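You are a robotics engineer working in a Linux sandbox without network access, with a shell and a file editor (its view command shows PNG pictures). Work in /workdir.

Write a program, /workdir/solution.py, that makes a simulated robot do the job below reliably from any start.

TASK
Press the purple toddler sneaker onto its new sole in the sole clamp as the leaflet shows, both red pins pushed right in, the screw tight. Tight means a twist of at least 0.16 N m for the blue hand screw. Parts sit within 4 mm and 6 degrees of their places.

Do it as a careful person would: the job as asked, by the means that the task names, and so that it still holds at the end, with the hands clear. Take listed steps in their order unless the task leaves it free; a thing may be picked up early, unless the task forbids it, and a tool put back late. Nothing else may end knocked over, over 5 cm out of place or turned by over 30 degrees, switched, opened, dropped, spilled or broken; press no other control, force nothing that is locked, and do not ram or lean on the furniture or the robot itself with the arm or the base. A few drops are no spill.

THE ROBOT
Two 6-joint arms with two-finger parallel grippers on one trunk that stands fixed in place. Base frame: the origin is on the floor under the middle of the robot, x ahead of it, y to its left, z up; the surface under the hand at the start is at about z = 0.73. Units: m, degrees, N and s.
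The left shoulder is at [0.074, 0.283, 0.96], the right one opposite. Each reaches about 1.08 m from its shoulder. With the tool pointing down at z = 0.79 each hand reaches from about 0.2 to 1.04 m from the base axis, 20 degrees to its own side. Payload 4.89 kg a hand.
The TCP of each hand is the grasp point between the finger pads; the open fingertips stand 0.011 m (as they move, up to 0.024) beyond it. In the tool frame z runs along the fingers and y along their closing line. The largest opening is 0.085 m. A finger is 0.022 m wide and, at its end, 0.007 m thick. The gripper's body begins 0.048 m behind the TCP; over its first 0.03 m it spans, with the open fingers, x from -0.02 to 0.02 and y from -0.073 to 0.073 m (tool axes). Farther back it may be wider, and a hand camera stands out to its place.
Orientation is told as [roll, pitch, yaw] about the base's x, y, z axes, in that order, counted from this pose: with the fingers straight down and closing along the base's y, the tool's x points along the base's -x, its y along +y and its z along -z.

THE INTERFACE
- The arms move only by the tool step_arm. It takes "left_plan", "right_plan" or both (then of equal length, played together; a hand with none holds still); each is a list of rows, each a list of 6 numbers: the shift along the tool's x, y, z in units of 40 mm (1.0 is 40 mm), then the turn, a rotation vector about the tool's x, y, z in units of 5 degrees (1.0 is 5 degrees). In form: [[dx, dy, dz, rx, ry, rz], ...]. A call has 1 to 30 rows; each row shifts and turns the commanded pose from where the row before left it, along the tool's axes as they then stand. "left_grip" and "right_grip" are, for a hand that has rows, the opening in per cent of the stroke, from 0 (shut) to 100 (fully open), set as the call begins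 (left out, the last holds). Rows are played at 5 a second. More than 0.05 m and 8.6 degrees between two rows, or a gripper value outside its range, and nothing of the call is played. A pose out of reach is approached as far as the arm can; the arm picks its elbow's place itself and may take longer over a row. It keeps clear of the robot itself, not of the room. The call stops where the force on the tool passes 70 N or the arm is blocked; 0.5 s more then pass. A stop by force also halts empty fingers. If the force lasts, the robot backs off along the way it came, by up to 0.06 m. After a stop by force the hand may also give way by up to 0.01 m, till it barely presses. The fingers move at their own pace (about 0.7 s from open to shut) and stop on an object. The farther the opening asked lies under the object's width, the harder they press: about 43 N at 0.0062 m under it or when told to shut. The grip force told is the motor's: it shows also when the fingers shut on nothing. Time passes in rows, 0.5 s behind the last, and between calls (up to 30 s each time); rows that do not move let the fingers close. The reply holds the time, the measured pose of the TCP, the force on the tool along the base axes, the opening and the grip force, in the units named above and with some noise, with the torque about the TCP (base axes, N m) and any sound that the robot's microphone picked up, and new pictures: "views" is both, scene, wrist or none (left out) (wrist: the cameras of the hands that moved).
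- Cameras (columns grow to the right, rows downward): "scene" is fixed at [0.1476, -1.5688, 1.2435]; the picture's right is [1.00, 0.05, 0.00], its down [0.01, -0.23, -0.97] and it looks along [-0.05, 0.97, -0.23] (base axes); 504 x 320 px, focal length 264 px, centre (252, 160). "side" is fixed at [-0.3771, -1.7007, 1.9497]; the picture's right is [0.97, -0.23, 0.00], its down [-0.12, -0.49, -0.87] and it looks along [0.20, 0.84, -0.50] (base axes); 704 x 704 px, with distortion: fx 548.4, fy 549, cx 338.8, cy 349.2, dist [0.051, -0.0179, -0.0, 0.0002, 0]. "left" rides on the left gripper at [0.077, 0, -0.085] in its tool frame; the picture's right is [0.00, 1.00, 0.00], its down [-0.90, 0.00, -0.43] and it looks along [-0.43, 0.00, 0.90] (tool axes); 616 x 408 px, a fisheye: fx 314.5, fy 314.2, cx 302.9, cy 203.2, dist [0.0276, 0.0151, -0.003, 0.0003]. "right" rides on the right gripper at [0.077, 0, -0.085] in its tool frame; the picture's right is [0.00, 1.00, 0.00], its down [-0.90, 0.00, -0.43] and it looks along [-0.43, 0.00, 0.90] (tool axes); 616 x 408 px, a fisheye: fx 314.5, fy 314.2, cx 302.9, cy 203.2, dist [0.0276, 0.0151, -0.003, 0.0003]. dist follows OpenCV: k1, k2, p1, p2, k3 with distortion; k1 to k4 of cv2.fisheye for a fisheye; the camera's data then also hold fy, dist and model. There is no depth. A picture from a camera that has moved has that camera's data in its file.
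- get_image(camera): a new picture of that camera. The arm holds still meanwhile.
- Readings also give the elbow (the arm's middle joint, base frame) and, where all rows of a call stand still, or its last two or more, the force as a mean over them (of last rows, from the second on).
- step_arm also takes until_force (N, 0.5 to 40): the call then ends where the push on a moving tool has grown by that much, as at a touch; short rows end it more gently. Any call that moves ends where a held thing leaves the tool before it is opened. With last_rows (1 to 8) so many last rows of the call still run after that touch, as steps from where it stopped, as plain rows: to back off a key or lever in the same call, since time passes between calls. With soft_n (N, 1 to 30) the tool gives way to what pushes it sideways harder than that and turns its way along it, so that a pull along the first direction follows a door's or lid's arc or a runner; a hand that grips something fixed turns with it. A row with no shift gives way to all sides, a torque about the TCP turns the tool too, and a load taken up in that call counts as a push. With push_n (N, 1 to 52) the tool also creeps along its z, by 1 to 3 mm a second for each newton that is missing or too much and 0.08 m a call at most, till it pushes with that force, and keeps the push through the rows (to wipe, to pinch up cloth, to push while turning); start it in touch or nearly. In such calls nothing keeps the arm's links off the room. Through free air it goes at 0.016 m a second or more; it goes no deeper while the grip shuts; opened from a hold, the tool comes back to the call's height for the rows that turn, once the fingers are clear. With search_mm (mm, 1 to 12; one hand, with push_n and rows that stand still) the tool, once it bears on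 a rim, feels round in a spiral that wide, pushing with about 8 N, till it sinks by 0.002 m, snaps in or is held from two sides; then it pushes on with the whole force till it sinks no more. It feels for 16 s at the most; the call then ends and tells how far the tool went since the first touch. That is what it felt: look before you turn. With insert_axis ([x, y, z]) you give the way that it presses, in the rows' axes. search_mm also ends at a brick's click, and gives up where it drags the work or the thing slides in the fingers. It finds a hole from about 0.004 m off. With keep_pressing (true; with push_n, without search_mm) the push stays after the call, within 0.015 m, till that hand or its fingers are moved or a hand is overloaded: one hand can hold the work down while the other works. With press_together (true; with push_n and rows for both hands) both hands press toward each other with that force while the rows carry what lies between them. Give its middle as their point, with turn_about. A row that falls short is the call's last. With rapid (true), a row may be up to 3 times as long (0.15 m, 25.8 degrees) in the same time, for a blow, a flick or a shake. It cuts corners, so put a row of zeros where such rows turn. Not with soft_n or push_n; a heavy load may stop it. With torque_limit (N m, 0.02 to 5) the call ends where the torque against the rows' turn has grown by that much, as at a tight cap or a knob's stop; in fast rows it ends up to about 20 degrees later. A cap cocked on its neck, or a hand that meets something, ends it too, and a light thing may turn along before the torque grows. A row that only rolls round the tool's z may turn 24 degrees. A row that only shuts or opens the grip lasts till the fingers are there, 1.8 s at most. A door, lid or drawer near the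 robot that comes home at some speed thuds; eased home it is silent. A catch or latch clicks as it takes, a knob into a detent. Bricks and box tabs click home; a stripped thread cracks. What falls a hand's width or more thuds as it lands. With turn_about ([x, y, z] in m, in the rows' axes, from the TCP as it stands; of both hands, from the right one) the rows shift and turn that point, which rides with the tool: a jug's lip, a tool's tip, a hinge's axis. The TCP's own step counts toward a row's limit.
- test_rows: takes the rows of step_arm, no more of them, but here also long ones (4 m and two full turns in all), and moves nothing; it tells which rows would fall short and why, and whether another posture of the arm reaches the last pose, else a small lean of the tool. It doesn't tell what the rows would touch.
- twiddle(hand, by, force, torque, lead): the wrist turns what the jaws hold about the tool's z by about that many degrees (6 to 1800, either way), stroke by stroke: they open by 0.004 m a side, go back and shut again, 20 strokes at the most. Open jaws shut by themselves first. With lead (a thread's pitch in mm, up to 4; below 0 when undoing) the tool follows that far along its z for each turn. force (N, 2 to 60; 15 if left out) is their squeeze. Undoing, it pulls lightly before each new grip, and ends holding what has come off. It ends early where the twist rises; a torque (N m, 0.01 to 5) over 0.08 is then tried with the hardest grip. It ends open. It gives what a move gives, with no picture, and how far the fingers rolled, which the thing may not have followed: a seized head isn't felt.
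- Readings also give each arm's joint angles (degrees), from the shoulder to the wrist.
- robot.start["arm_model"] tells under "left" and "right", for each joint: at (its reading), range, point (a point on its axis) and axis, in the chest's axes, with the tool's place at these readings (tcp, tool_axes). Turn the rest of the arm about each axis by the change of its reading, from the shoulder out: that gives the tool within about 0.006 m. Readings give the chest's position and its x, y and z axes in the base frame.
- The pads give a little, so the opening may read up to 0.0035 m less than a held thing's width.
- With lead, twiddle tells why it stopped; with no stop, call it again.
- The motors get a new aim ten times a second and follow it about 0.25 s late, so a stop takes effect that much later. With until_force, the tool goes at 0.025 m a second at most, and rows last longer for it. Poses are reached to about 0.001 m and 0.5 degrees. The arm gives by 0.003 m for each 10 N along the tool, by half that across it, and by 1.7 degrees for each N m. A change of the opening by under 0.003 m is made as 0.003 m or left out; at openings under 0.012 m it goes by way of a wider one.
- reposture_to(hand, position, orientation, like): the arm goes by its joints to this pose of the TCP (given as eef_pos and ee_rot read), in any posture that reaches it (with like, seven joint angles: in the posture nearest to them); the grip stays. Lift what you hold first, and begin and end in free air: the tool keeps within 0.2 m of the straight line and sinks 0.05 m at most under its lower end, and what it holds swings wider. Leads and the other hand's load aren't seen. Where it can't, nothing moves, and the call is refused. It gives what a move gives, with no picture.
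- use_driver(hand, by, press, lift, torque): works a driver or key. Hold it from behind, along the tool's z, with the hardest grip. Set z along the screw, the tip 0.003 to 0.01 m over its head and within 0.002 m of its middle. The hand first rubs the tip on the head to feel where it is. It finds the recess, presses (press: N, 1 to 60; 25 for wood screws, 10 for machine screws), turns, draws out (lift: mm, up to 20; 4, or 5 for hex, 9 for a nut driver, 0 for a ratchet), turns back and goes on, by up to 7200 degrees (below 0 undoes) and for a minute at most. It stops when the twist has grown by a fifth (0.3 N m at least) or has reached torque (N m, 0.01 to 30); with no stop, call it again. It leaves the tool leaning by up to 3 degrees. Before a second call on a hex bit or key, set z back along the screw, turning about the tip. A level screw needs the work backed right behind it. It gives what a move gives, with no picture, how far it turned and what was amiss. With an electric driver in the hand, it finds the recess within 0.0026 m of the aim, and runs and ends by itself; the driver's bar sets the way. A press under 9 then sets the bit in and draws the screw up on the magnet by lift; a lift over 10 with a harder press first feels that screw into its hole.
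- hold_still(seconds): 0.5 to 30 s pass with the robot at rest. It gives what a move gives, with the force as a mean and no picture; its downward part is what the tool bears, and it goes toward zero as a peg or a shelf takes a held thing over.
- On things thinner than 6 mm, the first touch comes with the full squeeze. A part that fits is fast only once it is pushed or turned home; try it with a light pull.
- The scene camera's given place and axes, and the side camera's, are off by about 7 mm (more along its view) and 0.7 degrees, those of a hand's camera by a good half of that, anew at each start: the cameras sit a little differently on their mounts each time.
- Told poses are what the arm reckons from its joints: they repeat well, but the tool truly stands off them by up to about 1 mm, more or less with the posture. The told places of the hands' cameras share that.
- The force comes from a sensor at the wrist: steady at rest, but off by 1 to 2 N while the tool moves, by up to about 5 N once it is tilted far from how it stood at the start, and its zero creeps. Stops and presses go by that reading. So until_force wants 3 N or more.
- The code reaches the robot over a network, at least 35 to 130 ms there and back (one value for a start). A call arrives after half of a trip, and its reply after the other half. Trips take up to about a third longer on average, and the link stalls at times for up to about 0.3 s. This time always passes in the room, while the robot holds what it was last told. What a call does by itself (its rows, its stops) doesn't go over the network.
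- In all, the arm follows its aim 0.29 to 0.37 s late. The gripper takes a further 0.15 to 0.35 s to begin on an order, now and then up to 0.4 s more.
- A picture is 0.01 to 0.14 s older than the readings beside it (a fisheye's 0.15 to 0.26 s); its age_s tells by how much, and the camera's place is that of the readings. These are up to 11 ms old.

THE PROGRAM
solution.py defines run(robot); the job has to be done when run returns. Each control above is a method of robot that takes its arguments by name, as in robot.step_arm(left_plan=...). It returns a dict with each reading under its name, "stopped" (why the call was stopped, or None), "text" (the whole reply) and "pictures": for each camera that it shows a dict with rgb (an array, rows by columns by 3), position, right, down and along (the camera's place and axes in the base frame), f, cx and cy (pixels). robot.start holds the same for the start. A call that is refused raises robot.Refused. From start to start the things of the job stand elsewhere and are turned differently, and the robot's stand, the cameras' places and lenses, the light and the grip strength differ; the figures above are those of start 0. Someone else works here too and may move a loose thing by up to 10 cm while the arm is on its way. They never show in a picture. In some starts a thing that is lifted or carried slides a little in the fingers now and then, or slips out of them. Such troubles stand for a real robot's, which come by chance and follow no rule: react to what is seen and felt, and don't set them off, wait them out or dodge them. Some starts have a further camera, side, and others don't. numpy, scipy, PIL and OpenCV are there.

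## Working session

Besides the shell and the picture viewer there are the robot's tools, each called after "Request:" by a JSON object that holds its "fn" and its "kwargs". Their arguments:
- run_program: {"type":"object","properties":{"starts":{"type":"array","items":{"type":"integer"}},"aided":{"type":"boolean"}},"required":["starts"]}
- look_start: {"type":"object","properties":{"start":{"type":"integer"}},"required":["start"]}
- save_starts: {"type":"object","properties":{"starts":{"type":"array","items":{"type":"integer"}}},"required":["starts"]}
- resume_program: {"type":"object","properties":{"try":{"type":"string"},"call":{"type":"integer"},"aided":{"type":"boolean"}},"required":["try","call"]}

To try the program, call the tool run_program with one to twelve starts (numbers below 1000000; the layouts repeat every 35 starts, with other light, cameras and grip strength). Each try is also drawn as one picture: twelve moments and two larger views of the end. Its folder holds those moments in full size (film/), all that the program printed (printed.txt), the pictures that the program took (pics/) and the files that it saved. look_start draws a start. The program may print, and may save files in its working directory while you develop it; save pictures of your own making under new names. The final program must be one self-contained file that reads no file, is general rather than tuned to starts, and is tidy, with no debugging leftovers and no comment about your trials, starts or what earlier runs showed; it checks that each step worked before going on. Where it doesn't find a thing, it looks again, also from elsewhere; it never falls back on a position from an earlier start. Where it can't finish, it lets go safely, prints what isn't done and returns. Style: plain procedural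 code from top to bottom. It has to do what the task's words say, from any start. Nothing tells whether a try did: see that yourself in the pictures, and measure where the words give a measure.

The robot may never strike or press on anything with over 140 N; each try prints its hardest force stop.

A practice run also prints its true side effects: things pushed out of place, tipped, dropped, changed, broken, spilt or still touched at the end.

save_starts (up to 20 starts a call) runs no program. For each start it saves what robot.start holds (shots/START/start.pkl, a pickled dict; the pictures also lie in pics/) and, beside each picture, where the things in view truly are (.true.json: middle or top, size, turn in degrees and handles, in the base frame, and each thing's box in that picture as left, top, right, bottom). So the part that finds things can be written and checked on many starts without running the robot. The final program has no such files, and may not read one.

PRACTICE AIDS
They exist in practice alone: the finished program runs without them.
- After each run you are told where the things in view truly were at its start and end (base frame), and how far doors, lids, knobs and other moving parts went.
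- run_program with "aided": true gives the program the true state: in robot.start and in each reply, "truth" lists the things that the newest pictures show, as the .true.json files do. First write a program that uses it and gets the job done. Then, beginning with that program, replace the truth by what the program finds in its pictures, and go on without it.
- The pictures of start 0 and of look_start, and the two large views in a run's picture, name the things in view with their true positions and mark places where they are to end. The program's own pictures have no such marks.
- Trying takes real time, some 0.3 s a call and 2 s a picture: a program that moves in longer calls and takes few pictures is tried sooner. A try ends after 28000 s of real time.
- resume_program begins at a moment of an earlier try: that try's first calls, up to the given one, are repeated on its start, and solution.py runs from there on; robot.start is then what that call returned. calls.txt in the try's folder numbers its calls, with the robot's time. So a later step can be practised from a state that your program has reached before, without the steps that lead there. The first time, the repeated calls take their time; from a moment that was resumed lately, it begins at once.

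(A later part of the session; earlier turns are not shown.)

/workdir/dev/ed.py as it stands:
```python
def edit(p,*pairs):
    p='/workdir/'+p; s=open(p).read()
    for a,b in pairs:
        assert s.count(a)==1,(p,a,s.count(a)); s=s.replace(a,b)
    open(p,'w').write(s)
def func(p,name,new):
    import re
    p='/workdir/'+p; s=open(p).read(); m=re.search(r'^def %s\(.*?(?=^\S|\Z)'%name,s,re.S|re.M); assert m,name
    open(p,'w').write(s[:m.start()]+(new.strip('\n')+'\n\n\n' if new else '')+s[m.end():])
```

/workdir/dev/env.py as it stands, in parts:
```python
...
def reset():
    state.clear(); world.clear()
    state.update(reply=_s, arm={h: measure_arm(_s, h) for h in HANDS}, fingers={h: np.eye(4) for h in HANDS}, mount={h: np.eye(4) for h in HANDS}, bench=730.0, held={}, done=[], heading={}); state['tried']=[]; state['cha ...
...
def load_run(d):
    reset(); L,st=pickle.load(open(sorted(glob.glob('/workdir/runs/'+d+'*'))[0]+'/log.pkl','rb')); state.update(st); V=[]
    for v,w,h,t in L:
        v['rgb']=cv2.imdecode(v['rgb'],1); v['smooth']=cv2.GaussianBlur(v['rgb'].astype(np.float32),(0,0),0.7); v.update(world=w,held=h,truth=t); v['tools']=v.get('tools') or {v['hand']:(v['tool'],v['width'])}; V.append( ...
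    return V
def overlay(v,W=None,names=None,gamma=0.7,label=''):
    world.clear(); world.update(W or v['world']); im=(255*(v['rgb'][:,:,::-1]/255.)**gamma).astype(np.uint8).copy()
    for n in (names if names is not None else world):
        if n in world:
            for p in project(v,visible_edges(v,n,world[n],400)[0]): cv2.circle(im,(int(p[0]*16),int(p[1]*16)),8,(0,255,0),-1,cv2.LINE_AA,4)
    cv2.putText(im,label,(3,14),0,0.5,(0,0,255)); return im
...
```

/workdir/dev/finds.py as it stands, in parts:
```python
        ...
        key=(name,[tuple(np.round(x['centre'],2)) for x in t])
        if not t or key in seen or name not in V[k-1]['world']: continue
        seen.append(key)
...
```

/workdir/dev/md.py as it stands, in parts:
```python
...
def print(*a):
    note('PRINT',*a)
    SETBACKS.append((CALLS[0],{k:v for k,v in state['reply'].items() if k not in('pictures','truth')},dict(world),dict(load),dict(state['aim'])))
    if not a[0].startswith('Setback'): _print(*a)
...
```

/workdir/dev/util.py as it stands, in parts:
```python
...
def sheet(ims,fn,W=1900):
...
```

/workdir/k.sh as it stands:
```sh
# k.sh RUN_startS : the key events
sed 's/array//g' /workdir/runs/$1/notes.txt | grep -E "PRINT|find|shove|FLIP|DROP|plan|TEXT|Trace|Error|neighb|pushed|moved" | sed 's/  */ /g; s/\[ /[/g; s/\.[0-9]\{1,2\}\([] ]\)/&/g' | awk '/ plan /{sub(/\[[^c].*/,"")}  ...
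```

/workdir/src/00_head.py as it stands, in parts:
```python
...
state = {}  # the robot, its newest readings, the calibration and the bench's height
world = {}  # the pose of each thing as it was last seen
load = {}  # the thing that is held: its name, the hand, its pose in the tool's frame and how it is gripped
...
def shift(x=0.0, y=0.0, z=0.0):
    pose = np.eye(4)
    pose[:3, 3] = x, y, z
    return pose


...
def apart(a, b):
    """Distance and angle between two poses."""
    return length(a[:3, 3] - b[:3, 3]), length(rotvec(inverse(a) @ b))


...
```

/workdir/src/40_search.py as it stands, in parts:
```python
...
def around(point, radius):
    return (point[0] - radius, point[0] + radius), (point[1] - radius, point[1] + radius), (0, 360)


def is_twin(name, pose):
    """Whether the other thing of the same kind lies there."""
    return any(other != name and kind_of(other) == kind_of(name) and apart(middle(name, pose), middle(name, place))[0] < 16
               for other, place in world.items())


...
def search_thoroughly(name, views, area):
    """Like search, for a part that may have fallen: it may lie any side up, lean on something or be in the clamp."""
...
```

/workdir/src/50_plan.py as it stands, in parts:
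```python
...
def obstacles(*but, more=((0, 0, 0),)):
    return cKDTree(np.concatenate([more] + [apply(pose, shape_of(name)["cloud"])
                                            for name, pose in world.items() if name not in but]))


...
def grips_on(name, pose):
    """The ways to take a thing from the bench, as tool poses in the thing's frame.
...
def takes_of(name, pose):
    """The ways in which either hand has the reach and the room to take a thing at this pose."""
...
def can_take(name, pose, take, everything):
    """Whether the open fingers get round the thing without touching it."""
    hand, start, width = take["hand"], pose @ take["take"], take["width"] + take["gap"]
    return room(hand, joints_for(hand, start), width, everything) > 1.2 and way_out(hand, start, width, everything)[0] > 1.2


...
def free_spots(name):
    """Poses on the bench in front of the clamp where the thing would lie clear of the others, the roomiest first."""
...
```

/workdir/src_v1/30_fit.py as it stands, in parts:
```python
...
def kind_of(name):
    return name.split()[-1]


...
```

Request:
{"fn": "run_program", "kwargs": {"starts": [22,25,26,27,28,30], "aided": true}}

```text
start 22: the program ran to its end; ended at 675 s after 197 calls; force stops 0; side effects: none; picture: runs/025_start22/film.png
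truly, at the start (base frame, m): shaped foam pad middle [0.776, 0.34, 0.735], turned -112.0 degrees; small white sole middle [0.842, 0.186, 0.735], turned -5.0 degrees; purple toddler sneaker middle [0.816, -0.228, 0.758], turned 4.0 degrees; wooden pressing block middle [0.779, -0.047, 0.765], turned -53.0 degrees; cross beam middle [0.725, -0.02, 0.745], turned -90.0 degrees; red lock pin middle [0.652, 0.063, 0.739], turned 120.0 degrees; red lock pin middle [0.659, -0.287, 0.739], turned 144.0 degrees; blue hand screw middle [0.972, -0.258, 0.742], turned 102.0 degrees
truly, at the end (base frame, m): shaped foam pad middle [0.86, -0.02, 0.751], turned -91.0 degrees; small white sole middle [0.777, 0.244, 0.735], turned 62.0 degrees; purple toddler sneaker middle [0.816, -0.228, 0.758], turned 4.0 degrees; wooden pressing block middle [0.779, -0.047, 0.765], turned -55.0 degrees; cross beam middle [0.724, -0.02, 0.745], turned -89.0 degrees; red lock pin middle [0.652, 0.063, 0.739], turned 120.0 degrees; red lock pin middle [0.659, -0.287, 0.739], turned 144.0 degrees; blue hand screw middle [0.972, -0.258, 0.742], turned 102.0 degrees; small polishing brush middle [0.74, 0.465, 0.741], turned 0.0 degrees; blue kit box right front ear middle [0.702, 0.581, 0.731], turned to -0.0 degrees (shut 90.0, open 0.0); blue kit box inner wall middle [0.653, 0.7, 0.731], turned to 0.0 degrees (shut 90.0, open 0.0); blue kit box wall top middle [0.678, 0.7, 0.731], turned to -0.0 degrees (shut 90.0, open 0.0); blue kit box front wall middle [0.704, 0.7, 0.731], turned to -0.0 degrees (shut 90.0, open 0.0); blue kit box right side middle [0.793, 0.581, 0.731], turned to 0.0 degrees (shut 90.0, open 0.0)
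truly, parts that move: blue kit box right front ear turns from 90 (shut) to 0 (open) degrees: -0 at the start, -0 to -0 on the way, -0 at the end; blue kit box inner wall turns from 90 (shut) to 0 (open) degrees: 0 at the start, 0 to 0 on the way, 0 at the end; blue kit box wall top turns from 90 (shut) to 0 (open) degrees: -0 at the start, -0 to -0 on the way, -0 at the end; blue kit box front wall turns from 90 (shut) to 0 (open) degrees: -0 at the start, -0 to -0 on the way, -0 at the end; blue kit box right side turns from 90 (shut) to 0 (open) degrees: 0 at the start, 0 to 0 on the way, 0 at the end; blue kit box right back ear turns from 90 (shut) to 0 (open) degrees: 0 at the start, 0 to 0 on the way, 0 at the end; blue kit box right lid wing turns from 90 (shut) to 0 (open) degrees: 0 at the start, 0 to 0 on the way, 0 at the end; blue kit box back wall turns from 90 (shut) to 0 (open) degrees: -0 at the start, -0 to -0 on the way, -0 at the end
Not done: row 1 steps farther than a row can; nothing moved

start 25: the program ran to its end; ended at 1589 s after 446 calls; force stops 0; side effects: none; picture: runs/025_start25/film.png
truly, at the start (base frame, m): shaped foam pad middle [0.8, 0.379, 0.735], turned -1.0 degrees; small white sole middle [0.755, 0.194, 0.735], turned 0.0 degrees; purple toddler sneaker middle [0.827, -0.241, 0.758], turned 7.0 degrees; wooden pressing block middle [0.819, -0.339, 0.765], turned 59.0 degrees; cross beam middle [0.766, 0.005, 0.745], turned -93.0 degrees; red lock pin middle [0.694, 0.098, 0.739], turned -57.0 degrees; red lock pin middle [0.664, -0.166, 0.739], turned 89.0 degrees; blue hand screw middle [1.001, -0.269, 0.742], turned 168.0 degrees
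truly, at the end (base frame, m): shaped foam pad middle [0.861, -0.02, 0.751], turned -91.0 degrees; small white sole middle [0.861, -0.02, 0.761], turned -90.0 degrees; purple toddler sneaker middle [0.861, -0.02, 0.794], turned -91.0 degrees; wooden pressing block middle [0.859, 0.019, 0.809], turned 90.0 degrees; cross beam middle [0.864, -0.02, 0.866], turned -90.0 degrees; red lock pin middle [0.694, 0.098, 0.739], turned -57.0 degrees; red lock pin middle [0.658, -0.169, 0.739], turned 87.0 degrees; blue hand screw middle [1.001, -0.269, 0.742], turned 168.0 degrees; small polishing brush middle [0.74, 0.465, 0.741], turned 0.0 degrees; blue kit box right front ear middle [0.702, 0.581, 0.731], turned to -0.0 degrees (shut 90.0, open 0.0); blue kit box inner wall middle [0.653, 0.7, 0.731], turned to 0.0 degrees (shut 90.0, open 0.0); blue kit box wall top middle [0.678, 0.7, 0.731], turned to -0.0 degrees (shut 90.0, open 0.0); blue kit box front wall middle [0.704, 0.7, 0.731], turned to -0.0 degrees (shut 90.0, open 0.0); blue kit box right side middle [0.793, 0.581, 0.731], turned to 0.0 degrees (shut 90.0, open 0.0)
truly, parts that move: blue kit box right front ear turns from 90 (shut) to 0 (open) degrees: -0 at the start, -0 to -0 on the way, -0 at the end; blue kit box inner wall turns from 90 (shut) to 0 (open) degrees: 0 at the start, 0 to 0 on the way, 0 at the end; blue kit box wall top turns from 90 (shut) to 0 (open) degrees: -0 at the start, -0 to -0 on the way, -0 at the end; blue kit box front wall turns from 90 (shut) to 0 (open) degrees: -0 at the start, -0 to -0 on the way, -0 at the end; blue kit box right side turns from 90 (shut) to 0 (open) degrees: 0 at the start, 0 to 0 on the way, 0 at the end; blue kit box right back ear turns from 90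 (shut) to 0 (open) degrees: 0 at the start, 0 to 0 on the way, 0 at the end; blue kit box right lid wing turns from 90 (shut) to 0 (open) degrees: 0 at the start, 0 to 0 on the way, 0 at the end
Not done: the beam could not be put in its place

start 26: the program ran to its end; ended at 1035 s after 327 calls; force stops 0; side effects: none; picture: runs/025_start26/film.png
truly, at the start (base frame, m): shaped foam pad middle [0.73, 0.331, 0.735], turned -158.0 degrees; small white sole middle [0.713, 0.178, 0.735], turned -3.0 degrees; purple toddler sneaker middle [0.825, -0.215, 0.758], turned -12.0 degrees; wooden pressing block middle [0.812, -0.312, 0.765], turned 66.0 degrees; cross beam middle [0.759, -0.017, 0.745], turned -97.0 degrees; red lock pin middle [0.657, -0.034, 0.739], turned 99.0 degrees; red lock pin middle [0.675, -0.297, 0.739], turned 84.0 degrees; blue hand screw middle [0.981, -0.321, 0.742], turned 94.0 degrees
truly, at the end (base frame, m): shaped foam pad middle [0.86, -0.02, 0.751], turned -91.0 degrees; small white sole middle [0.861, -0.021, 0.761], turned -91.0 degrees; purple toddler sneaker middle [0.86, -0.021, 0.794], turned -91.0 degrees; wooden pressing block middle [0.86, 0.02, 0.809], turned 90.0 degrees; cross beam middle [0.738, -0.013, 0.742], turned -95.0 degrees; red lock pin middle [0.651, -0.029, 0.739], turned 106.0 degrees; red lock pin middle [0.675, -0.297, 0.739], turned 84.0 degrees; blue hand screw middle [0.981, -0.321, 0.742], turned 94.0 degrees; small polishing brush middle [0.74, 0.465, 0.741], turned 0.0 degrees; blue kit box right front ear middle [0.702, 0.581, 0.731], turned to -0.0 degrees (shut 90.0, open 0.0); blue kit box inner wall middle [0.653, 0.7, 0.731], turned to 0.0 degrees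 (shut 90.0, open 0.0); blue kit box wall top middle [0.678, 0.7, 0.731], turned to -0.0 degrees (shut 90.0, open 0.0); blue kit box front wall middle [0.704, 0.7, 0.731], turned to -0.0 degrees (shut 90.0, open 0.0); blue kit box right side middle [0.793, 0.581, 0.731], turned to 0.0 degrees (shut 90.0, open 0.0)
truly, parts that move: blue kit box right front ear turns from 90 (shut) to 0 (open) degrees: -0 at the start, -0 to -0 on the way, -0 at the end; blue kit box inner wall turns from 90 (shut) to 0 (open) degrees: 0 at the start, 0 to 0 on the way, 0 at the end; blue kit box wall top turns from 90 (shut) to 0 (open) degrees: -0 at the start, -0 to -0 on the way, -0 at the end; blue kit box front wall turns from 90 (shut) to 0 (open) degrees: -0 at the start, -0 to -0 on the way, -0 at the end; blue kit box right side turns from 90 (shut) to 0 (open) degrees: 0 at the start, 0 to 0 on the way, 0 at the end; blue kit box right back ear turns from 90 (shut) to 0 (open) degrees: 0 at the start, 0 to 0 on the way, 0 at the end; blue kit box right lid wing turns from 90 (shut) to 0 (open) degrees: 0 at the start, 0 to 0 on the way, 0 at the end
Not done: row 1 steps farther than a row can; nothing moved

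start 27: the program ran to its end; ended at 2627 s after 821 calls; force stops 0; side effects: sp beam was dropped, not set down; sp screw was dropped, not set down; sp shoe was dropped, not set down; sp sole was dropped, not set down; picture: runs/025_start27/film.png
truly, at the start (base frame, m): shaped foam pad middle [0.791, 0.347, 0.735], turned -147.0 degrees; small white sole middle [0.867, 0.208, 0.735], turned -4.0 degrees; purple toddler sneaker middle [0.809, -0.233, 0.758], turned -7.0 degrees; wooden pressing block middle [0.945, -0.377, 0.765], turned -138.0 degrees; cross beam middle [0.665, -0.314, 0.745], turned -90.0 degrees; red lock pin middle [0.68, 0.201, 0.739], turned 138.0 degrees; red lock pin middle [0.722, 0.009, 0.739], turned 2.0 degrees; blue hand screw middle [0.972, -0.272, 0.742], turned -22.0 degrees
truly, at the end (base frame, m): shaped foam pad middle [0.86, -0.019, 0.751], turned -91.0 degrees; small white sole middle [0.861, -0.021, 0.761], turned -90.0 degrees; purple toddler sneaker middle [0.863, -0.022, 0.794], turned -90.0 degrees; wooden pressing block middle [0.86, 0.02, 0.809], turned 90.0 degrees; cross beam middle [0.86, -0.021, 0.869], turned -90.0 degrees; red lock pin middle [0.856, 0.099, 0.865], turned -90.0 degrees; red lock pin middle [0.855, -0.141, 0.865], turned 90.0 degrees; blue hand screw middle [0.86, 0.02, 0.881], turned 7.0 degrees; small polishing brush middle [0.74, 0.465, 0.741], turned 0.0 degrees; blue kit box right front ear middle [0.702, 0.581, 0.731], turned to -0.0 degrees (shut 90.0, open 0.0); blue kit box inner wall middle [0.653, 0.7, 0.731], turned to 0.0 degrees (shut 90.0, open 0.0); blue kit box wall top middle [0.678, 0.7, 0.731], turned to -0.0 degrees (shut 90.0, open 0.0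); blue kit box front wall middle [0.704, 0.7, 0.731], turned to -0.0 degrees (shut 90.0, open 0.0); blue kit box right side middle [0.793, 0.581, 0.731], turned to 0.0 degrees (shut 90.0, open 0.0)
truly, parts that move: blue kit box right front ear turns from 90 (shut) to 0 (open) degrees: -0 at the start, -0 to -0 on the way, -0 at the end; blue kit box inner wall turns from 90 (shut) to 0 (open) degrees: 0 at the start, 0 to 0 on the way, 0 at the end; blue kit box wall top turns from 90 (shut) to 0 (open) degrees: -0 at the start, -0 to -0 on the way, -0 at the end; blue kit box front wall turns from 90 (shut) to 0 (open) degrees: -0 at the start, -0 to -0 on the way, -0 at the end; blue kit box right side turns from 90 (shut) to 0 (open) degrees: 0 at the start, 0 to 0 on the way, 0 at the end; blue kit box right back ear turns from 90 (shut) to 0 (open) degrees: 0 at the start, 0 to 0 on the way, 0 at the end; blue kit box right lid wing turns from 90 (shut) to 0 (open) degrees: 0 at the start, 0 to 0 on the way, 0 at the end; blue kit box back wall turns from 90 (shut) to 0 (open) degrees: -0 at the start, -0 to -0 on the way, -0 at the end
Done: the sneaker is pressed onto its sole, both pins are in and the screw is tight.

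start 28: the program ran to its end; ended at 1472 s after 375 calls; force stops 0; side effects: none; picture: runs/025_start28/film.png
truly, at the start (base frame, m): shaped foam pad middle [0.884, 0.367, 0.735], turned -173.0 degrees; small white sole middle [0.802, 0.181, 0.735], turned 2.0 degrees; purple toddler sneaker middle [0.761, -0.28, 0.758], turned -153.0 degrees; wooden pressing block middle [1.009, -0.224, 0.765], turned 137.0 degrees; cross beam middle [0.745, -0.039, 0.745], turned -100.0 degrees; red lock pin middle [0.639, 0.111, 0.739], turned -163.0 degrees; red lock pin middle [0.656, -0.056, 0.739], turned -128.0 degrees; blue hand screw middle [0.952, -0.313, 0.742], turned -150.0 degrees
truly, at the end (base frame, m): shaped foam pad middle [0.861, -0.019, 0.751], turned -90.0 degrees; small white sole middle [0.861, -0.02, 0.761], turned -90.0 degrees; purple toddler sneaker middle [0.861, -0.02, 0.794], turned -91.0 degrees; wooden pressing block middle [1.123, -0.223, 0.743], turned 56.0 degrees; cross beam middle [0.742, -0.039, 0.745], turned -98.0 degrees; red lock pin middle [0.639, 0.111, 0.739], turned -163.0 degrees; red lock pin middle [0.656, -0.056, 0.739], turned -128.0 degrees; blue hand screw middle [0.952, -0.313, 0.742], turned -150.0 degrees; small polishing brush middle [0.74, 0.465, 0.741], turned 0.0 degrees; blue kit box right front ear middle [0.702, 0.581, 0.731], turned to -0.0 degrees (shut 90.0, open 0.0); blue kit box inner wall middle [0.653, 0.7, 0.731], turned to 0.0 degrees (shut 90.0, open 0.0); blue kit box front wall middle [0.704, 0.7, 0.731], turned to -0.0 degrees (shut 90.0, open 0.0); blue kit box right side middle [0.793, 0.581, 0.731], turned to 0.0 degrees (shut 90.0, open 0.0)
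truly, parts that move: blue kit box right front ear turns from 90 (shut) to 0 (open) degrees: -0 at the start, -0 to -0 on the way, -0 at the end; blue kit box inner wall turns from 90 (shut) to 0 (open) degrees: 0 at the start, 0 to 0 on the way, 0 at the end; blue kit box wall top turns from 90 (shut) to 0 (open) degrees: -0 at the start, -0 to -0 on the way, -0 at the end; blue kit box front wall turns from 90 (shut) to 0 (open) degrees: -0 at the start, -0 to -0 on the way, -0 at the end; blue kit box right side turns from 90 (shut) to 0 (open) degrees: 0 at the start, 0 to 0 on the way, 0 at the end; blue kit box right back ear turns from 90 (shut) to 0 (open) degrees: 0 at the start, 0 to 0 on the way, 0 at the end; blue kit box right lid wing turns from 90 (shut) to 0 (open) degrees: 0 at the start, 0 to 0 on the way, 0 at the end; blue kit box back wall turns from 90 (shut) to 0 (open) degrees: -0 at the start, -0 to -0 on the way, -0 at the end
Not done: the block could not be put in its place

start 30: the program ran to its end; ended at 1516 s after 458 calls; force stops 0; side effects: none; picture: runs/025_start30/film.png
truly, at the start (base frame, m): shaped foam pad middle [0.939, 0.387, 0.735], turned 113.0 degrees; small white sole middle [0.811, 0.197, 0.735], turned -3.0 degrees; purple toddler sneaker middle [0.869, -0.223, 0.758], turned -10.0 degrees; wooden pressing block middle [0.639, -0.099, 0.765], turned -84.0 degrees; cross beam middle [0.723, -0.022, 0.745], turned -100.0 degrees; red lock pin middle [0.66, 0.221, 0.739], turned 146.0 degrees; red lock pin middle [0.685, -0.2, 0.739], turned -60.0 degrees; blue hand screw middle [0.765, -0.331, 0.742], turned 53.0 degrees
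truly, at the end (base frame, m): shaped foam pad middle [0.861, -0.02, 0.751], turned -90.0 degrees; small white sole middle [0.861, -0.02, 0.761], turned -89.0 degrees; purple toddler sneaker middle [0.863, -0.02, 0.794], turned -90.0 degrees; wooden pressing block middle [0.859, 0.022, 0.809], turned 91.0 degrees; cross beam middle [0.861, -0.02, 0.869], turned -90.0 degrees; red lock pin middle [0.758, 0.163, 0.739], turned -25.0 degrees; red lock pin middle [0.672, -0.216, 0.739], turned -87.0 degrees; blue hand screw middle [0.769, -0.399, 0.742], turned 134.0 degrees; small polishing brush middle [0.74, 0.465, 0.741], turned 0.0 degrees; blue kit box right front ear middle [0.702, 0.581, 0.731], turned to -0.0 degrees (shut 90.0, open 0.0); blue kit box front wall middle [0.704, 0.7, 0.731], turned to -0.0 degrees (shut 90.0, open 0.0); blue kit box right side middle [0.793, 0.581, 0.731], turned to 0.0 degrees (shut 90.0, open 0.0)
truly, parts that move: blue kit box right front ear turns from 90 (shut) to 0 (open) degrees: -0 at the start, -0 to -0 on the way, -0 at the end; blue kit box inner wall turns from 90 (shut) to 0 (open) degrees: 0 at the start, 0 to 0 on the way, 0 at the end; blue kit box wall top turns from 90 (shut) to 0 (open) degrees: -0 at the start, -0 to -0 on the way, -0 at the end; blue kit box front wall turns from 90 (shut) to 0 (open) degrees: -0 at the start, -0 to -0 on the way, -0 at the end; blue kit box right side turns from 90 (shut) to 0 (open) degrees: 0 at the start, 0 to 0 on the way, 0 at the end; blue kit box right back ear turns from 90 (shut) to 0 (open) degrees: 0 at the start, 0 to 0 on the way, 0 at the end; blue kit box right lid wing turns from 90 (shut) to 0 (open) degrees: 0 at the start, 0 to 0 on the way, 0 at the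 end; blue kit box lid turns from 90 (shut) to 0 (open) degrees: -0 at the start, -0 to -0 on the way, -0 at the end
Not done: row 1 steps farther than a row can; nothing moved
```

```bash
cd /workdir; for s in 22 25 28; do echo == $s; sh k.sh 025_start$s | grep -v "emulated"| tail -32; done; grep SNAP runs/025_start27/notes.txt
```

```text
== 22
[c30 v13] plan pad True False 2.11 12.00 
[c40 v16] DROP pad 27 34 [773.86 -36.76 866.89]
[c82 v33] find pad 0.45 [[755, -4, 777.], -126.0, 55]
[c82 v33] shove pad right [684.24 -85.73 779.99] [18. 31.18 0. ]
[c87 v33] shoved False [17.06 31.03 -0.49] [0. 0.2 1.1]
[c96 v36] find pad 0.52 [[761, 8, 774.], -119.0, 54]
[c96 v36] moved beam 0.46 [-0.52 -1.2 -0.24 -3.05 0.26 0.01] [[725, -20, 745.], -90.0, 0]
[c96 v36] shove pad right [724.09 -84.6 793.31] [9.32 34.77 0. ]
[c100 v36] shoved False [9.01 34.1 -1.31] [-0.4 0.4 1.2]
[c109 v39] find pad 0.49 [[771, 40, 769.], -112.0, 54]
[c109 v39] moved sneaker 0.39 [-0.95 -2.31 -1.7 1.81 1.26 -0.76] [[816, -228, 758.], 4.0, 0]
[c109 v39] shove pad right [720.52 -47.81 791.04] [18. 31.18 0. ]
[c113 v39] shoved False [18.38 30.71 -0.64] [0.3 -0.3 0.1]
[c122 v42] find pad 0.50 [[781, 64, 745.], -105.0, 13]
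[c122 v42] moved beam 0.52 [1.18 -2.41 0.69 -4.55 -0.23 -0.01] [[725, -20, 745.], -90.0, 0]
[c122 v42] plan pad True False 15.19 12.00 
[c139 v49] !: the pad has shifted too far in the fingers wall 666 cpu 169
[c155 v52] find pad 0.43 [[649, -70, 735.], 88.0, 0]
[c155 v52] moved beam 0.44 [-1.42 2.06 -0.98 6.66 -0.17 0.55] [[724, -20, 745.], -89.0, 0]
[c155 v52] plan pad True False 2.12 12.00 
[c181 v63] plan sole True False 4.24 12.00 
[c192 v66] TEXT heard: thud
[c192 v66] DROP sole 28 54 [757.76 152.48 848.94]
[c192 v66] PRINT Not done: row 1 steps farther than a row can; nothing moved wall 864 cpu 195
== 25
[c259 v87] TEXT heard: thud
[c270 v90] find block 0.43 [[722, -180, 743.], 4.0, 90]
[c270 v90] plan block False False 10.35 12.00 
[c291 v96] find block 0.52 [[788, -210, 743.], -43.0, 90]
[c291 v96] plan block False False 5.65 12.00 
[c313 v102] find block 0.47 [[791, -221, 765.], 135.0, 180]
[c313 v102] plan block True False 0.30 12.00 
[c339 v113] plan beam True False 2.90 12.00 
[c351 v116] DROP beam 15 19 [843.87 -13.29 936.35]
[c359 v116] !: the right hand did not get where it was sent wall 1405 cpu 284
[c390 v130] find beam 0.50 [[864, -20, 866.], -90.0, 90]
[c390 v130] moved block 0.44 [105.4 -119.9 -52.29 -14.26 88.95 -142.36] [[859, 19, 809.], 90.0, 180]
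[c390 v130] !: neither hand can get at the beam wall 2072 cpu 788
[c397 v133] find beam 0.51 [[864, -20, 866.], -90.0, 90]
[c397 v133] !: neither hand can get at the beam wall 2562 cpu 1225
[c403 v136] find beam 0.51 [[864, -20, 866.], -90.0, 90]
[c403 v136] !: neither hand can get at the beam wall 3053 cpu 1690
[c409 v139] find beam 0.64 [[864, -20, 866.], -90.0, 90]
[c409 v139] !: neither hand can get at the beam wall 3539 cpu 2153
[c415 v142] find beam 0.50 [[864, -20, 866.], -90.0, 90]
[c415 v142] !: neither hand can get at the beam wall 4027 cpu 2618
[c421 v145] find beam 0.63 [[864, -20, 866.], -90.0, 90]
[c421 v145] !: neither hand can get at the beam wall 4511 cpu 3079
[c427 v148] find beam 0.64 [[864, -20, 866.], -90.0, 90]
[c427 v148] !: neither hand can get at the beam wall 4957 cpu 3504
[c433 v151] find beam 0.51 [[864, -20, 866.], -90.0, 90]
[c433 v151] !: neither hand can get at the beam wall 5455 cpu 3981
[c439 v154] find beam 0.52 [[864, -20, 866.], -90.0, 90]
[c439 v154] !: neither hand can get at the beam wall 5968 cpu 4469
[c445 v157] find beam 0.51 [[864, -20, 866.], -90.0, 90]
[c445 v157] !: neither hand can get at the beam wall 6473 cpu 4951
[c445 v157] PRINT Not done: the beam could not be put in its place wall 6473 cpu 4951
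== 28
[c242 v79] find sneaker 0.49 [[802, 190, 767.], -76.0, 6]
[c242 v79] moved beam 0.50 [0.04 -2.08 0.11 3.77 0.06 1.83] [[742, -39, 745.], -98.0, 0]
[c242 v79] plan sneaker True False 0.12 12.00 
[c267 v90] plan block True False 1.17 12.00 
[c280 v93] DROP block 6 50 [966.18 -214.25 849.11]
[c281 v93] TEXT heard: thud
[c292 v96] find block 0.48 [[1094, -228, 743.], 58.0, 90]
[c292 v96] shove block right [1074.1 -272.51 759.46] [-18. 31.18 0. ]
[c297 v96] shoved False [-17.7 31.61 0.64] [-2.1 0.4 -1.4]
[c306 v99] find block 0.46 [[1098, -219, 743.], 50.0, 90]
[c306 v99] shove block right [1044.99 -186.47 776.96] [0. -36. 0.]
[c310 v99] shoved False [0.21 -35.63 -0.26] [-2. 0.9 -0.8]
[c319 v102] find block 0.44 [[1098, -219, 743.], 50.0, 90]
[c319 v102] shove block right [1030.44 -204.77 759.46] [34.77 -9.32 0. ]
[c323 v102] shoved False [34.16 -9.43 -0.36] [-1.8 1.2 -1.2]
[c332 v105] find block 0.47 [[1123, -223, 743.], 56.0, 90]
[c332 v105] !: neither hand can get at the block wall 1642 cpu 476
[c338 v108] find block 0.52 [[1123, -223, 743.], 56.0, 90]
[c338 v108] !: neither hand can get at the block wall 1770 cpu 542
[c344 v111] find block 0.43 [[1123, -223, 743.], 56.0, 90]
[c344 v111] !: neither hand can get at the block wall 1872 cpu 606
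[c350 v114] find block 0.53 [[1123, -223, 743.], 56.0, 90]
[c350 v114] !: neither hand can get at the block wall 1962 cpu 665
[c356 v117] find block 0.45 [[1123, -223, 743.], 56.0, 90]
[c356 v117] !: neither hand can get at the block wall 2052 cpu 722
[c362 v120] find block 0.45 [[1123, -223, 743.], 56.0, 90]
[c362 v120] !: neither hand can get at the block wall 2151 cpu 788
[c368 v123] find block 0.52 [[1123, -223, 743.], 56.0, 90]
[c368 v123] !: neither hand can get at the block wall 2235 cpu 847
[c374 v126] find block 0.45 [[1123, -223, 743.], 56.0, 90]
[c374 v126] !: neither hand can get at the block wall 2341 cpu 913
[c374 v126] PRINT Not done: the block could not be put in its place wall 2341 cpu 913
[c30 v13] SNAP pad wall 218 cpu 56
[c78 v30] SNAP sole wall 387 cpu 79
[c127 v47] SNAP sneaker wall 548 cpu 106
[c184 v67] SNAP block wall 786 cpu 180
[c253 v90] SNAP beam wall 1037 cpu 233
[c343 v116] SNAP first pin wall 1451 cpu 346
[c479 v159] SNAP second pin wall 1944 cpu 469
[c582 v189] SNAP screw wall 2269 cpu 539
[c749 v233] SNAP tighten wall 2898 cpu 732
```

```bash
cd /workdir && for s in 26 27 30 25 28; do echo == $s; sh k.sh 025_start$s | grep -v -E "emulated|DROP|thud|plan .* True False|moved beam|neither" | head -22 | cut -c1-110; done; python dev/finds.py 025 >/dev/null; ls finds | wc -l
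```

```text
== 26
[c52 v19] find pad 0.60 [[861, -32, 766.], -93.0, 10]
[c101 v36] find sole 0.60 [[721, -38, 747.], -93.0, 155]
[c101 v36] plan sole False True 6.09 12.00 
[c135 v45] find sole 0.46 [[685, 132, 735.], -91.0, 0]
[c184 v62] find sneaker 0.54 [[733, -176, 758.], -23.0, 0]
[c235 v79] find block 0.34 [[701, -40, 754.], 155.0, 90]
[c235 v79] plan block False False 11.60 12.00 
[c238 v80] !: the block is no longer where it was wall 1014 cpu 217
[c245 v83] find block 0.55 [[714, -22, 743.], 177.0, 90]
[c245 v83] moved first pin 0.43 [5.94 -6.36 1.85 -0.09 1.27 6.1 ] [[651, -29, 739.], 106.0, 0, [675, -297, 739
[c245 v83] shove block right [713.97 -73.4 756.79] [0. 156. 0.]
[c250 v83] shoved False [0.03 153.5 -0.39] [0.5 0.2 0.2]
[c260 v86] find block 0.47 [[713, 127, 743.], -180.0, 90]
[c260 v86] plan block False False 5.49 12.00 
[c282 v92] find block 0.38 [[685, 82, 765.], -45.0, 180]
[c322 v106] PRINT Not done: row 1 steps farther than a row can; nothing moved wall 1371 cpu 302
== 27
[c52 v19] find pad 0.46 [[795, 265, 741.], -144.0, 11]
[c100 v36] find sole 0.47 [[790, 53, 745.], -93.0, 18]
[c150 v53] find sneaker 0.47 [[775, -38, 758.], -94.0, 0]
[c184 v67] find sneaker 0.45 [[863, -22, 794.], -90.0, 0]
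[c206 v73] find block 0.51 [[870, -224, 743.], -71.0, 90]
[c206 v73] plan block False False 5.73 12.00 
[c227 v79] find block 0.45 [[790, -221, 765.], 135.0, 0]
[c278 v96] find beam 0.62 [[747, -107, 742.], -54.0, 89]
[c278 v96] plan beam False True 3.83 12.00 
[c315 v105] find beam 0.64 [[650, -18, 745.], -90.0, 0]
[c315 v105] moved sneaker 0.41 [-0.16 -1.01 -1.6 -2.92 0.7 1.37] [[863, -22, 794.], -90.0, 0]
[c367 v122] find first pin 0.43 [[778, 129, 762.], -131.0, 90, [722, 9, 739.], 2.0, 0]
[c367 v122] shove first pin left [767.98 89.53 757.59] [11.39 42.5 0. ]
[c371 v122] shoved False [11.42 42.57 0.11] [0.5 -0.5 0.3]
[c381 v125] find first pin 0.41 [[785, 160, 762.], -118.0, 90, [722, 9, 739.], 2.0, 0]
[c381 v125] shove first pin left [754.62 150.84 757.31] [34.77 9.32 0. ]
[c385 v125] shoved False [35.48 9.36 0.49] [0.2 0.1 0.2]
[c395 v128] find first pin 0.29 [[812, 169, 762.], -95.0, 90, [722, 9, 739.], 2.0, 0]
[c422 v139] !: the first pin is not where it was put wall 1693 cpu 401
[c430 v142] find first pin 0.52 [[812, 169, 762.], -95.0, 90, [704, -25, 739.], -131.0, 180]
[c430 v142] plan first pin False False 4.80 12.00 
[c434 v143] neighbour second pin 1.00 0.00 0.20
== 30
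[c53 v19] find pad 0.54 [[791, 89, 754.], -78.0, 42]
[c53 v19] shove pad left [790.99 192.22 776.08] [0. -36. 0.]
[c57 v19] shoved False [-0.39 -35.42 0.32] [0.1 0.5 0. ]
[c66 v22] find pad 0.53 [[788, 73, 745.], -82.0, 17]
[c66 v22] plan pad False False 9.08 12.00 
[c89 v28] find pad 0.42 [[649, 80, 735.], 90.0, 0]
[c139 v45] find sole 0.43 [[758, 26, 754.], -98.0, 41]
[c139 v45] shove sole left [776.58 137.84 757.77] [0. -164. 0.]
[c144 v45] shoved False [0.32 -164.74 1.03] [0.5 0.1 -0.2]
[c154 v48] find sole 0.56 [[755, -125, 735.], -104.0, 0]
[c154 v48] shove sole right [780.45 -24.14 758.07] [-55.9 -208.64 0. ]
[c161 v48] shoved False [-56.65 -212.16 -0.57] [0. 0.5 -0.1]
[c171 v51] find sole 0.56 [[719, -335, 735.], -86.0, 0]
[c171 v51] moved pad 0.55 [-0.05 0.87 -1.81 4.27 1.49 0.81] [[860, -19, 751.], -90.0, 0]
[c171 v51] moved second pin 0.44 [-18.22 -0.69 0. 0. 0. -27.8 ] [[660, 221, 739.], 146.0, 0, [672, -216, 739.]
[c171 v51] moved screw 0.36 [2.3 22.28 18.71 72.5 0. -8.9 ] [[766, -395, 742.], 126.0, 97]
[c177 v54] find pad 0.61 [[860, -19, 751.], -90.0, 0]
[c183 v57] find sole 0.59 [[719, -335, 735.], -86.0, 0]
[c232 v74] find sneaker 0.36 [[769, -24, 756.], -104.0, 122]
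[c232 v74] moved screw 0.35 [1.25 0.31 0.57 3.71 0.36 1.73] [[769, -399, 742.], 134.0, 97]
[c232 v74] shove sneaker left [768.92 87.01 759.95] [0. -164. 0.]
[c238 v74] shoved False [-0.32 -165.51 0.85] [-0.2 0.8 0.5]
== 25
[c52 v19] find pad 0.56 [[749, 172, 751.], -15.0, 11]
[c69 v26] !: the pad has shifted too far in the fingers wall 370 cpu 83
[c85 v29] find pad 0.53 [[657, -22, 735.], 90.0, 0]
[c102 v36] !: the pad has shifted too far in the fingers wall 495 cpu 98
[c118 v39] find pad 0.51 [[653, -22, 735.], 89.0, 0]
[c171 v56] find sole 0.55 [[756, -13, 763.], -96.0, 7]
[c220 v73] find sneaker 0.52 [[716, -138, 767.], -29.0, 22]
[c220 v73] moved second pin 0.40 [5.89 3.49 0.42 0.47 0.87 -1.01] [[694, 98, 739.], -57.0, 0, [658, -169, 739.
[c270 v90] find block 0.43 [[722, -180, 743.], 4.0, 90]
[c270 v90] plan block False False 10.35 12.00 
[c291 v96] find block 0.52 [[788, -210, 743.], -43.0, 90]
[c291 v96] plan block False False 5.65 12.00 
[c313 v102] find block 0.47 [[791, -221, 765.], 135.0, 180]
[c359 v116] !: the right hand did not get where it was sent wall 1405 cpu 284
[c390 v130] find beam 0.50 [[864, -20, 866.], -90.0, 90]
[c390 v130] moved block 0.44 [105.4 -119.9 -52.29 -14.26 88.95 -142.36] [[859, 19, 809.], 90.0, 180]
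[c397 v133] find beam 0.51 [[864, -20, 866.], -90.0, 90]
[c403 v136] find beam 0.51 [[864, -20, 866.], -90.0, 90]
[c409 v139] find beam 0.64 [[864, -20, 866.], -90.0, 90]
[c415 v142] find beam 0.50 [[864, -20, 866.], -90.0, 90]
[c421 v145] find beam 0.63 [[864, -20, 866.], -90.0, 90]
[c427 v148] find beam 0.64 [[864, -20, 866.], -90.0, 90]
== 28
[c53 v19] find pad 0.60 [[860, -19, 751.], -91.0, 0]
[c76 v25] find sole 0.58 [[858, -3, 771.], -93.0, 6]
[c93 v32] !: the sole has shifted too far in the fingers wall 445 cpu 100
[c111 v35] find sole 0.50 [[757, 178, 735.], -135.0, 0]
[c128 v42] !: the sole has shifted too far in the fingers wall 598 cpu 118
[c144 v45] find sole 0.51 [[757, 182, 735.], 46.0, 0]
[c195 v62] find sneaker 0.38 [[788, -7, 771.], -91.0, 57]
[c195 v62] shove sneaker right [785.46 -110.43 776.5 ] [0. 216. 0.]
[c202 v62] shoved False [0.14 219.13 0.4 ] [-1. 0. -0.9]
[c242 v79] find sneaker 0.49 [[802, 190, 767.], -76.0, 6]
[c292 v96] find block 0.48 [[1094, -228, 743.], 58.0, 90]
[c292 v96] shove block right [1074.1 -272.51 759.46] [-18. 31.18 0. ]
[c297 v96] shoved False [-17.7 31.61 0.64] [-2.1 0.4 -1.4]
[c306 v99] find block 0.46 [[1098, -219, 743.], 50.0, 90]
[c306 v99] shove block right [1044.99 -186.47 776.96] [0. -36. 0.]
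[c310 v99] shoved False [0.21 -35.63 -0.26] [-2. 0.9 -0.8]
[c319 v102] find block 0.44 [[1098, -219, 743.], 50.0, 90]
[c319 v102] shove block right [1030.44 -204.77 759.46] [34.77 -9.32 0. ]
[c323 v102] shoved False [34.16 -9.43 -0.36] [-1.8 1.2 -1.2]
[c332 v105] find block 0.47 [[1123, -223, 743.], 56.0, 90]
[c338 v108] find block 0.52 [[1123, -223, 743.], 56.0, 90]
[c344 v111] find block 0.43 [[1123, -223, 743.], 56.0, 90]
120
```

```bash
cd /workdir && cat > dev/lf.py <<'E'
exec(open('/workdir/dev/env.py').read())
def lf(key):
    f=glob.glob('/workdir/finds/*'+key+'*.pkl')[0]
    name,vs,t,last,st=pickle.load(open(f,'rb')); reset(); state.update(st); world.update(vs[0]['world'])
    for v in vs: v['rgb']=cv2.imdecode(v['rgb'],1); v['smooth']=cv2.GaussianBlur(v['rgb'].astype(np.float32),(0,0),0.7)
    if not os.path.exists(f+'.npy'): np.save(f+'.npy',search_thoroughly(name,vs,around(last,180))[1])
    world[name]=np.load(f+'.npy'); return name,vs
E
cat > /tmp/a.py <<'E'
exec(open('/workdir/dev/lf.py').read())
ims=[]
for k in ('025_start27_120','025_start30_046','025_start26_084','025_start25_117','025_start28_094','025_start27_126'):
    name,vs=lf(k); takes=takes_of(name,world[name]); ev=obstacles(); ok=[t for t in takes[::3] if can_take(name,world[name],t,ev)]
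    print(k,name,world[name][:3,3],len(list(grips_on(name,world[name]))),len(takes),3*len(ok),len(free_spots(name)))
    ims.append(overlay(vs[1],dict(world),label=k))
sheet(ims,'v/a.png')
E
python /tmp/a.py
```

```text
025_start27_120 first pin [722.84 -24.32 739.26] 672 806 741 424Traceback (most recent call last):
  File "/tmp/a.py", line 4, in <module>
    name,vs=lf(k); takes=takes_of(name,world[name]); ev=obstacles(); ok=[t for t in takes[::3] if can_take(name,world[name],t,ev)]
            ~~^^^
  File "<string>", line 3, in lf
IndexError: list index out of range
```

View /workdir/v/a.png

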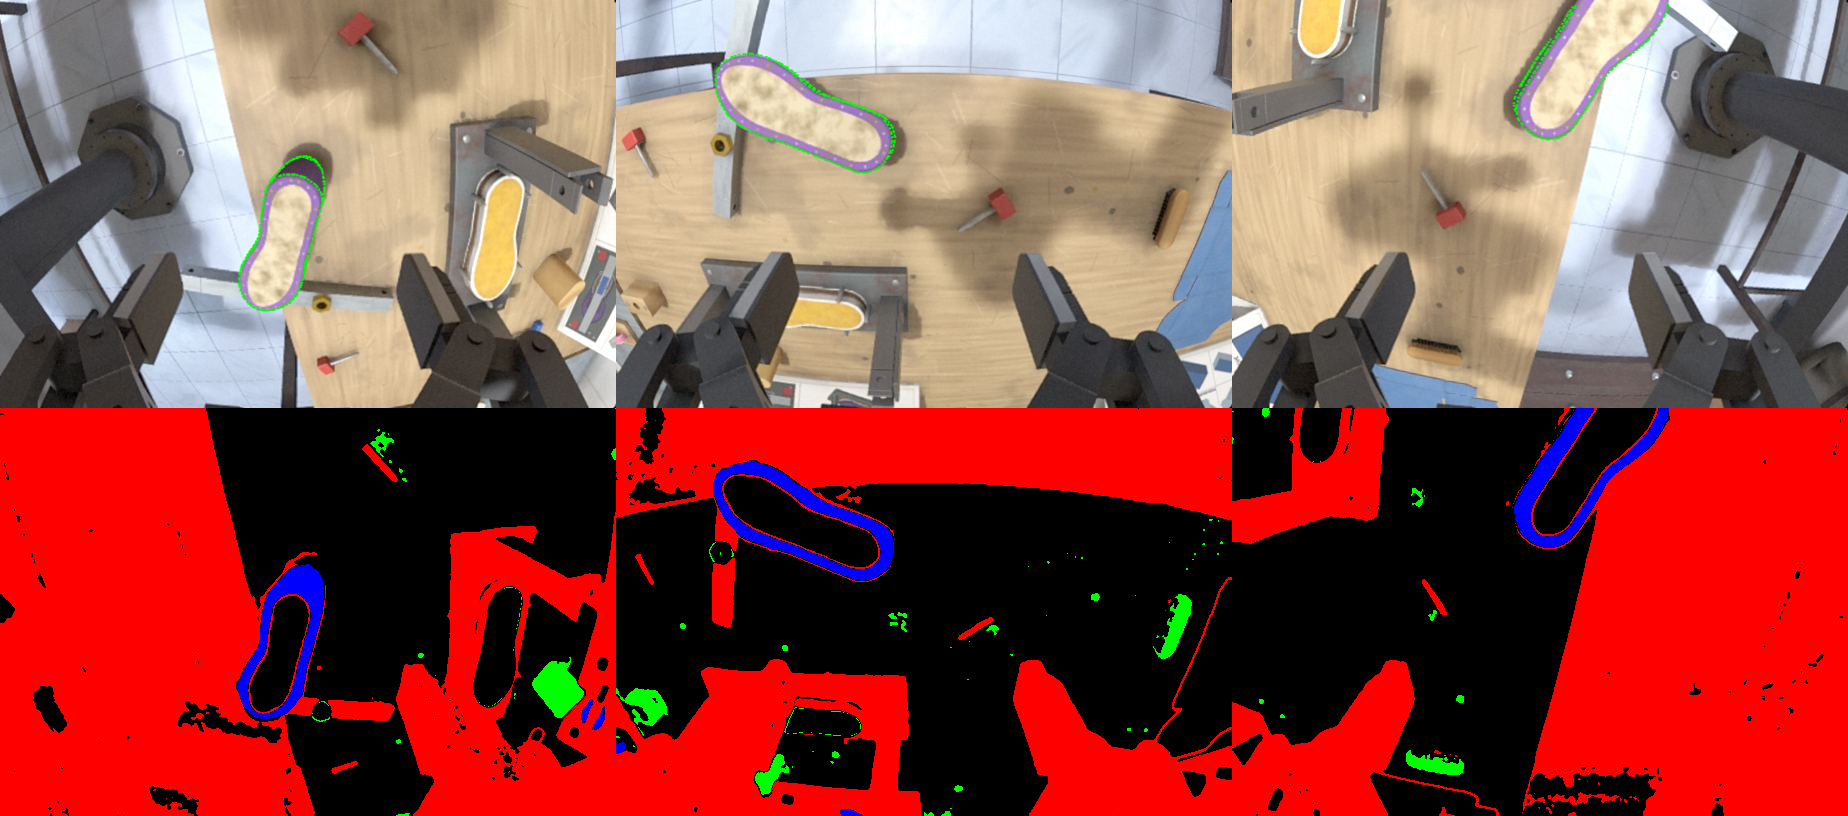

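```bash
cd /workdir && sed -i "s/ or name not in V\[k-1\]\['world'\]//" dev/finds.py && python dev/finds.py 025 > /dev/null; cat > /tmp/e.py <<'E'
exec(open('dev/ed.py').read())
func('src/40_search.py','is_twin','''def is_twin(name, pose):
    """Whether the other pin's head lies there."""
    return any(other != name and kind_of(other) == kind_of(name) and apart(pose @ shift(-9), place @ shift(-9))[0] < 14
               for other, place in world.items())
''')
E
python /tmp/e.py; rm finds/025_start27_120*npy; python /tmp/a.py; python - <<'E'
exec(open('/workdir/dev/env.py').read())
V=load_run('025_start25'); print(V[132]['world']['block'][:3,3])
sheet([overlay(V[i],V[132]['world'],['block','beam'],label=str(i)) for i in (117,118,119)],'v/b.png')
E
```

```text
025_start27_120 first pin [778.19 128.01 748.26] 258 206 207 424
025_start30_046 sole [ 753.42 -125.74  731.09] 540 0 0 46
025_start26_084 block [714.93  92.47 741.52] 696 904 858 311
025_start25_117 beam [858.12 -18.84 855.23] 1386 949 654 104
025_start28_094 block [1123.69 -246.04  743.3 ] 696 0 0 319
025_start27_126 first pin [812.09 168.35 748.26] 258 149 150 424
[980.47 126.18 722.8 ]
```

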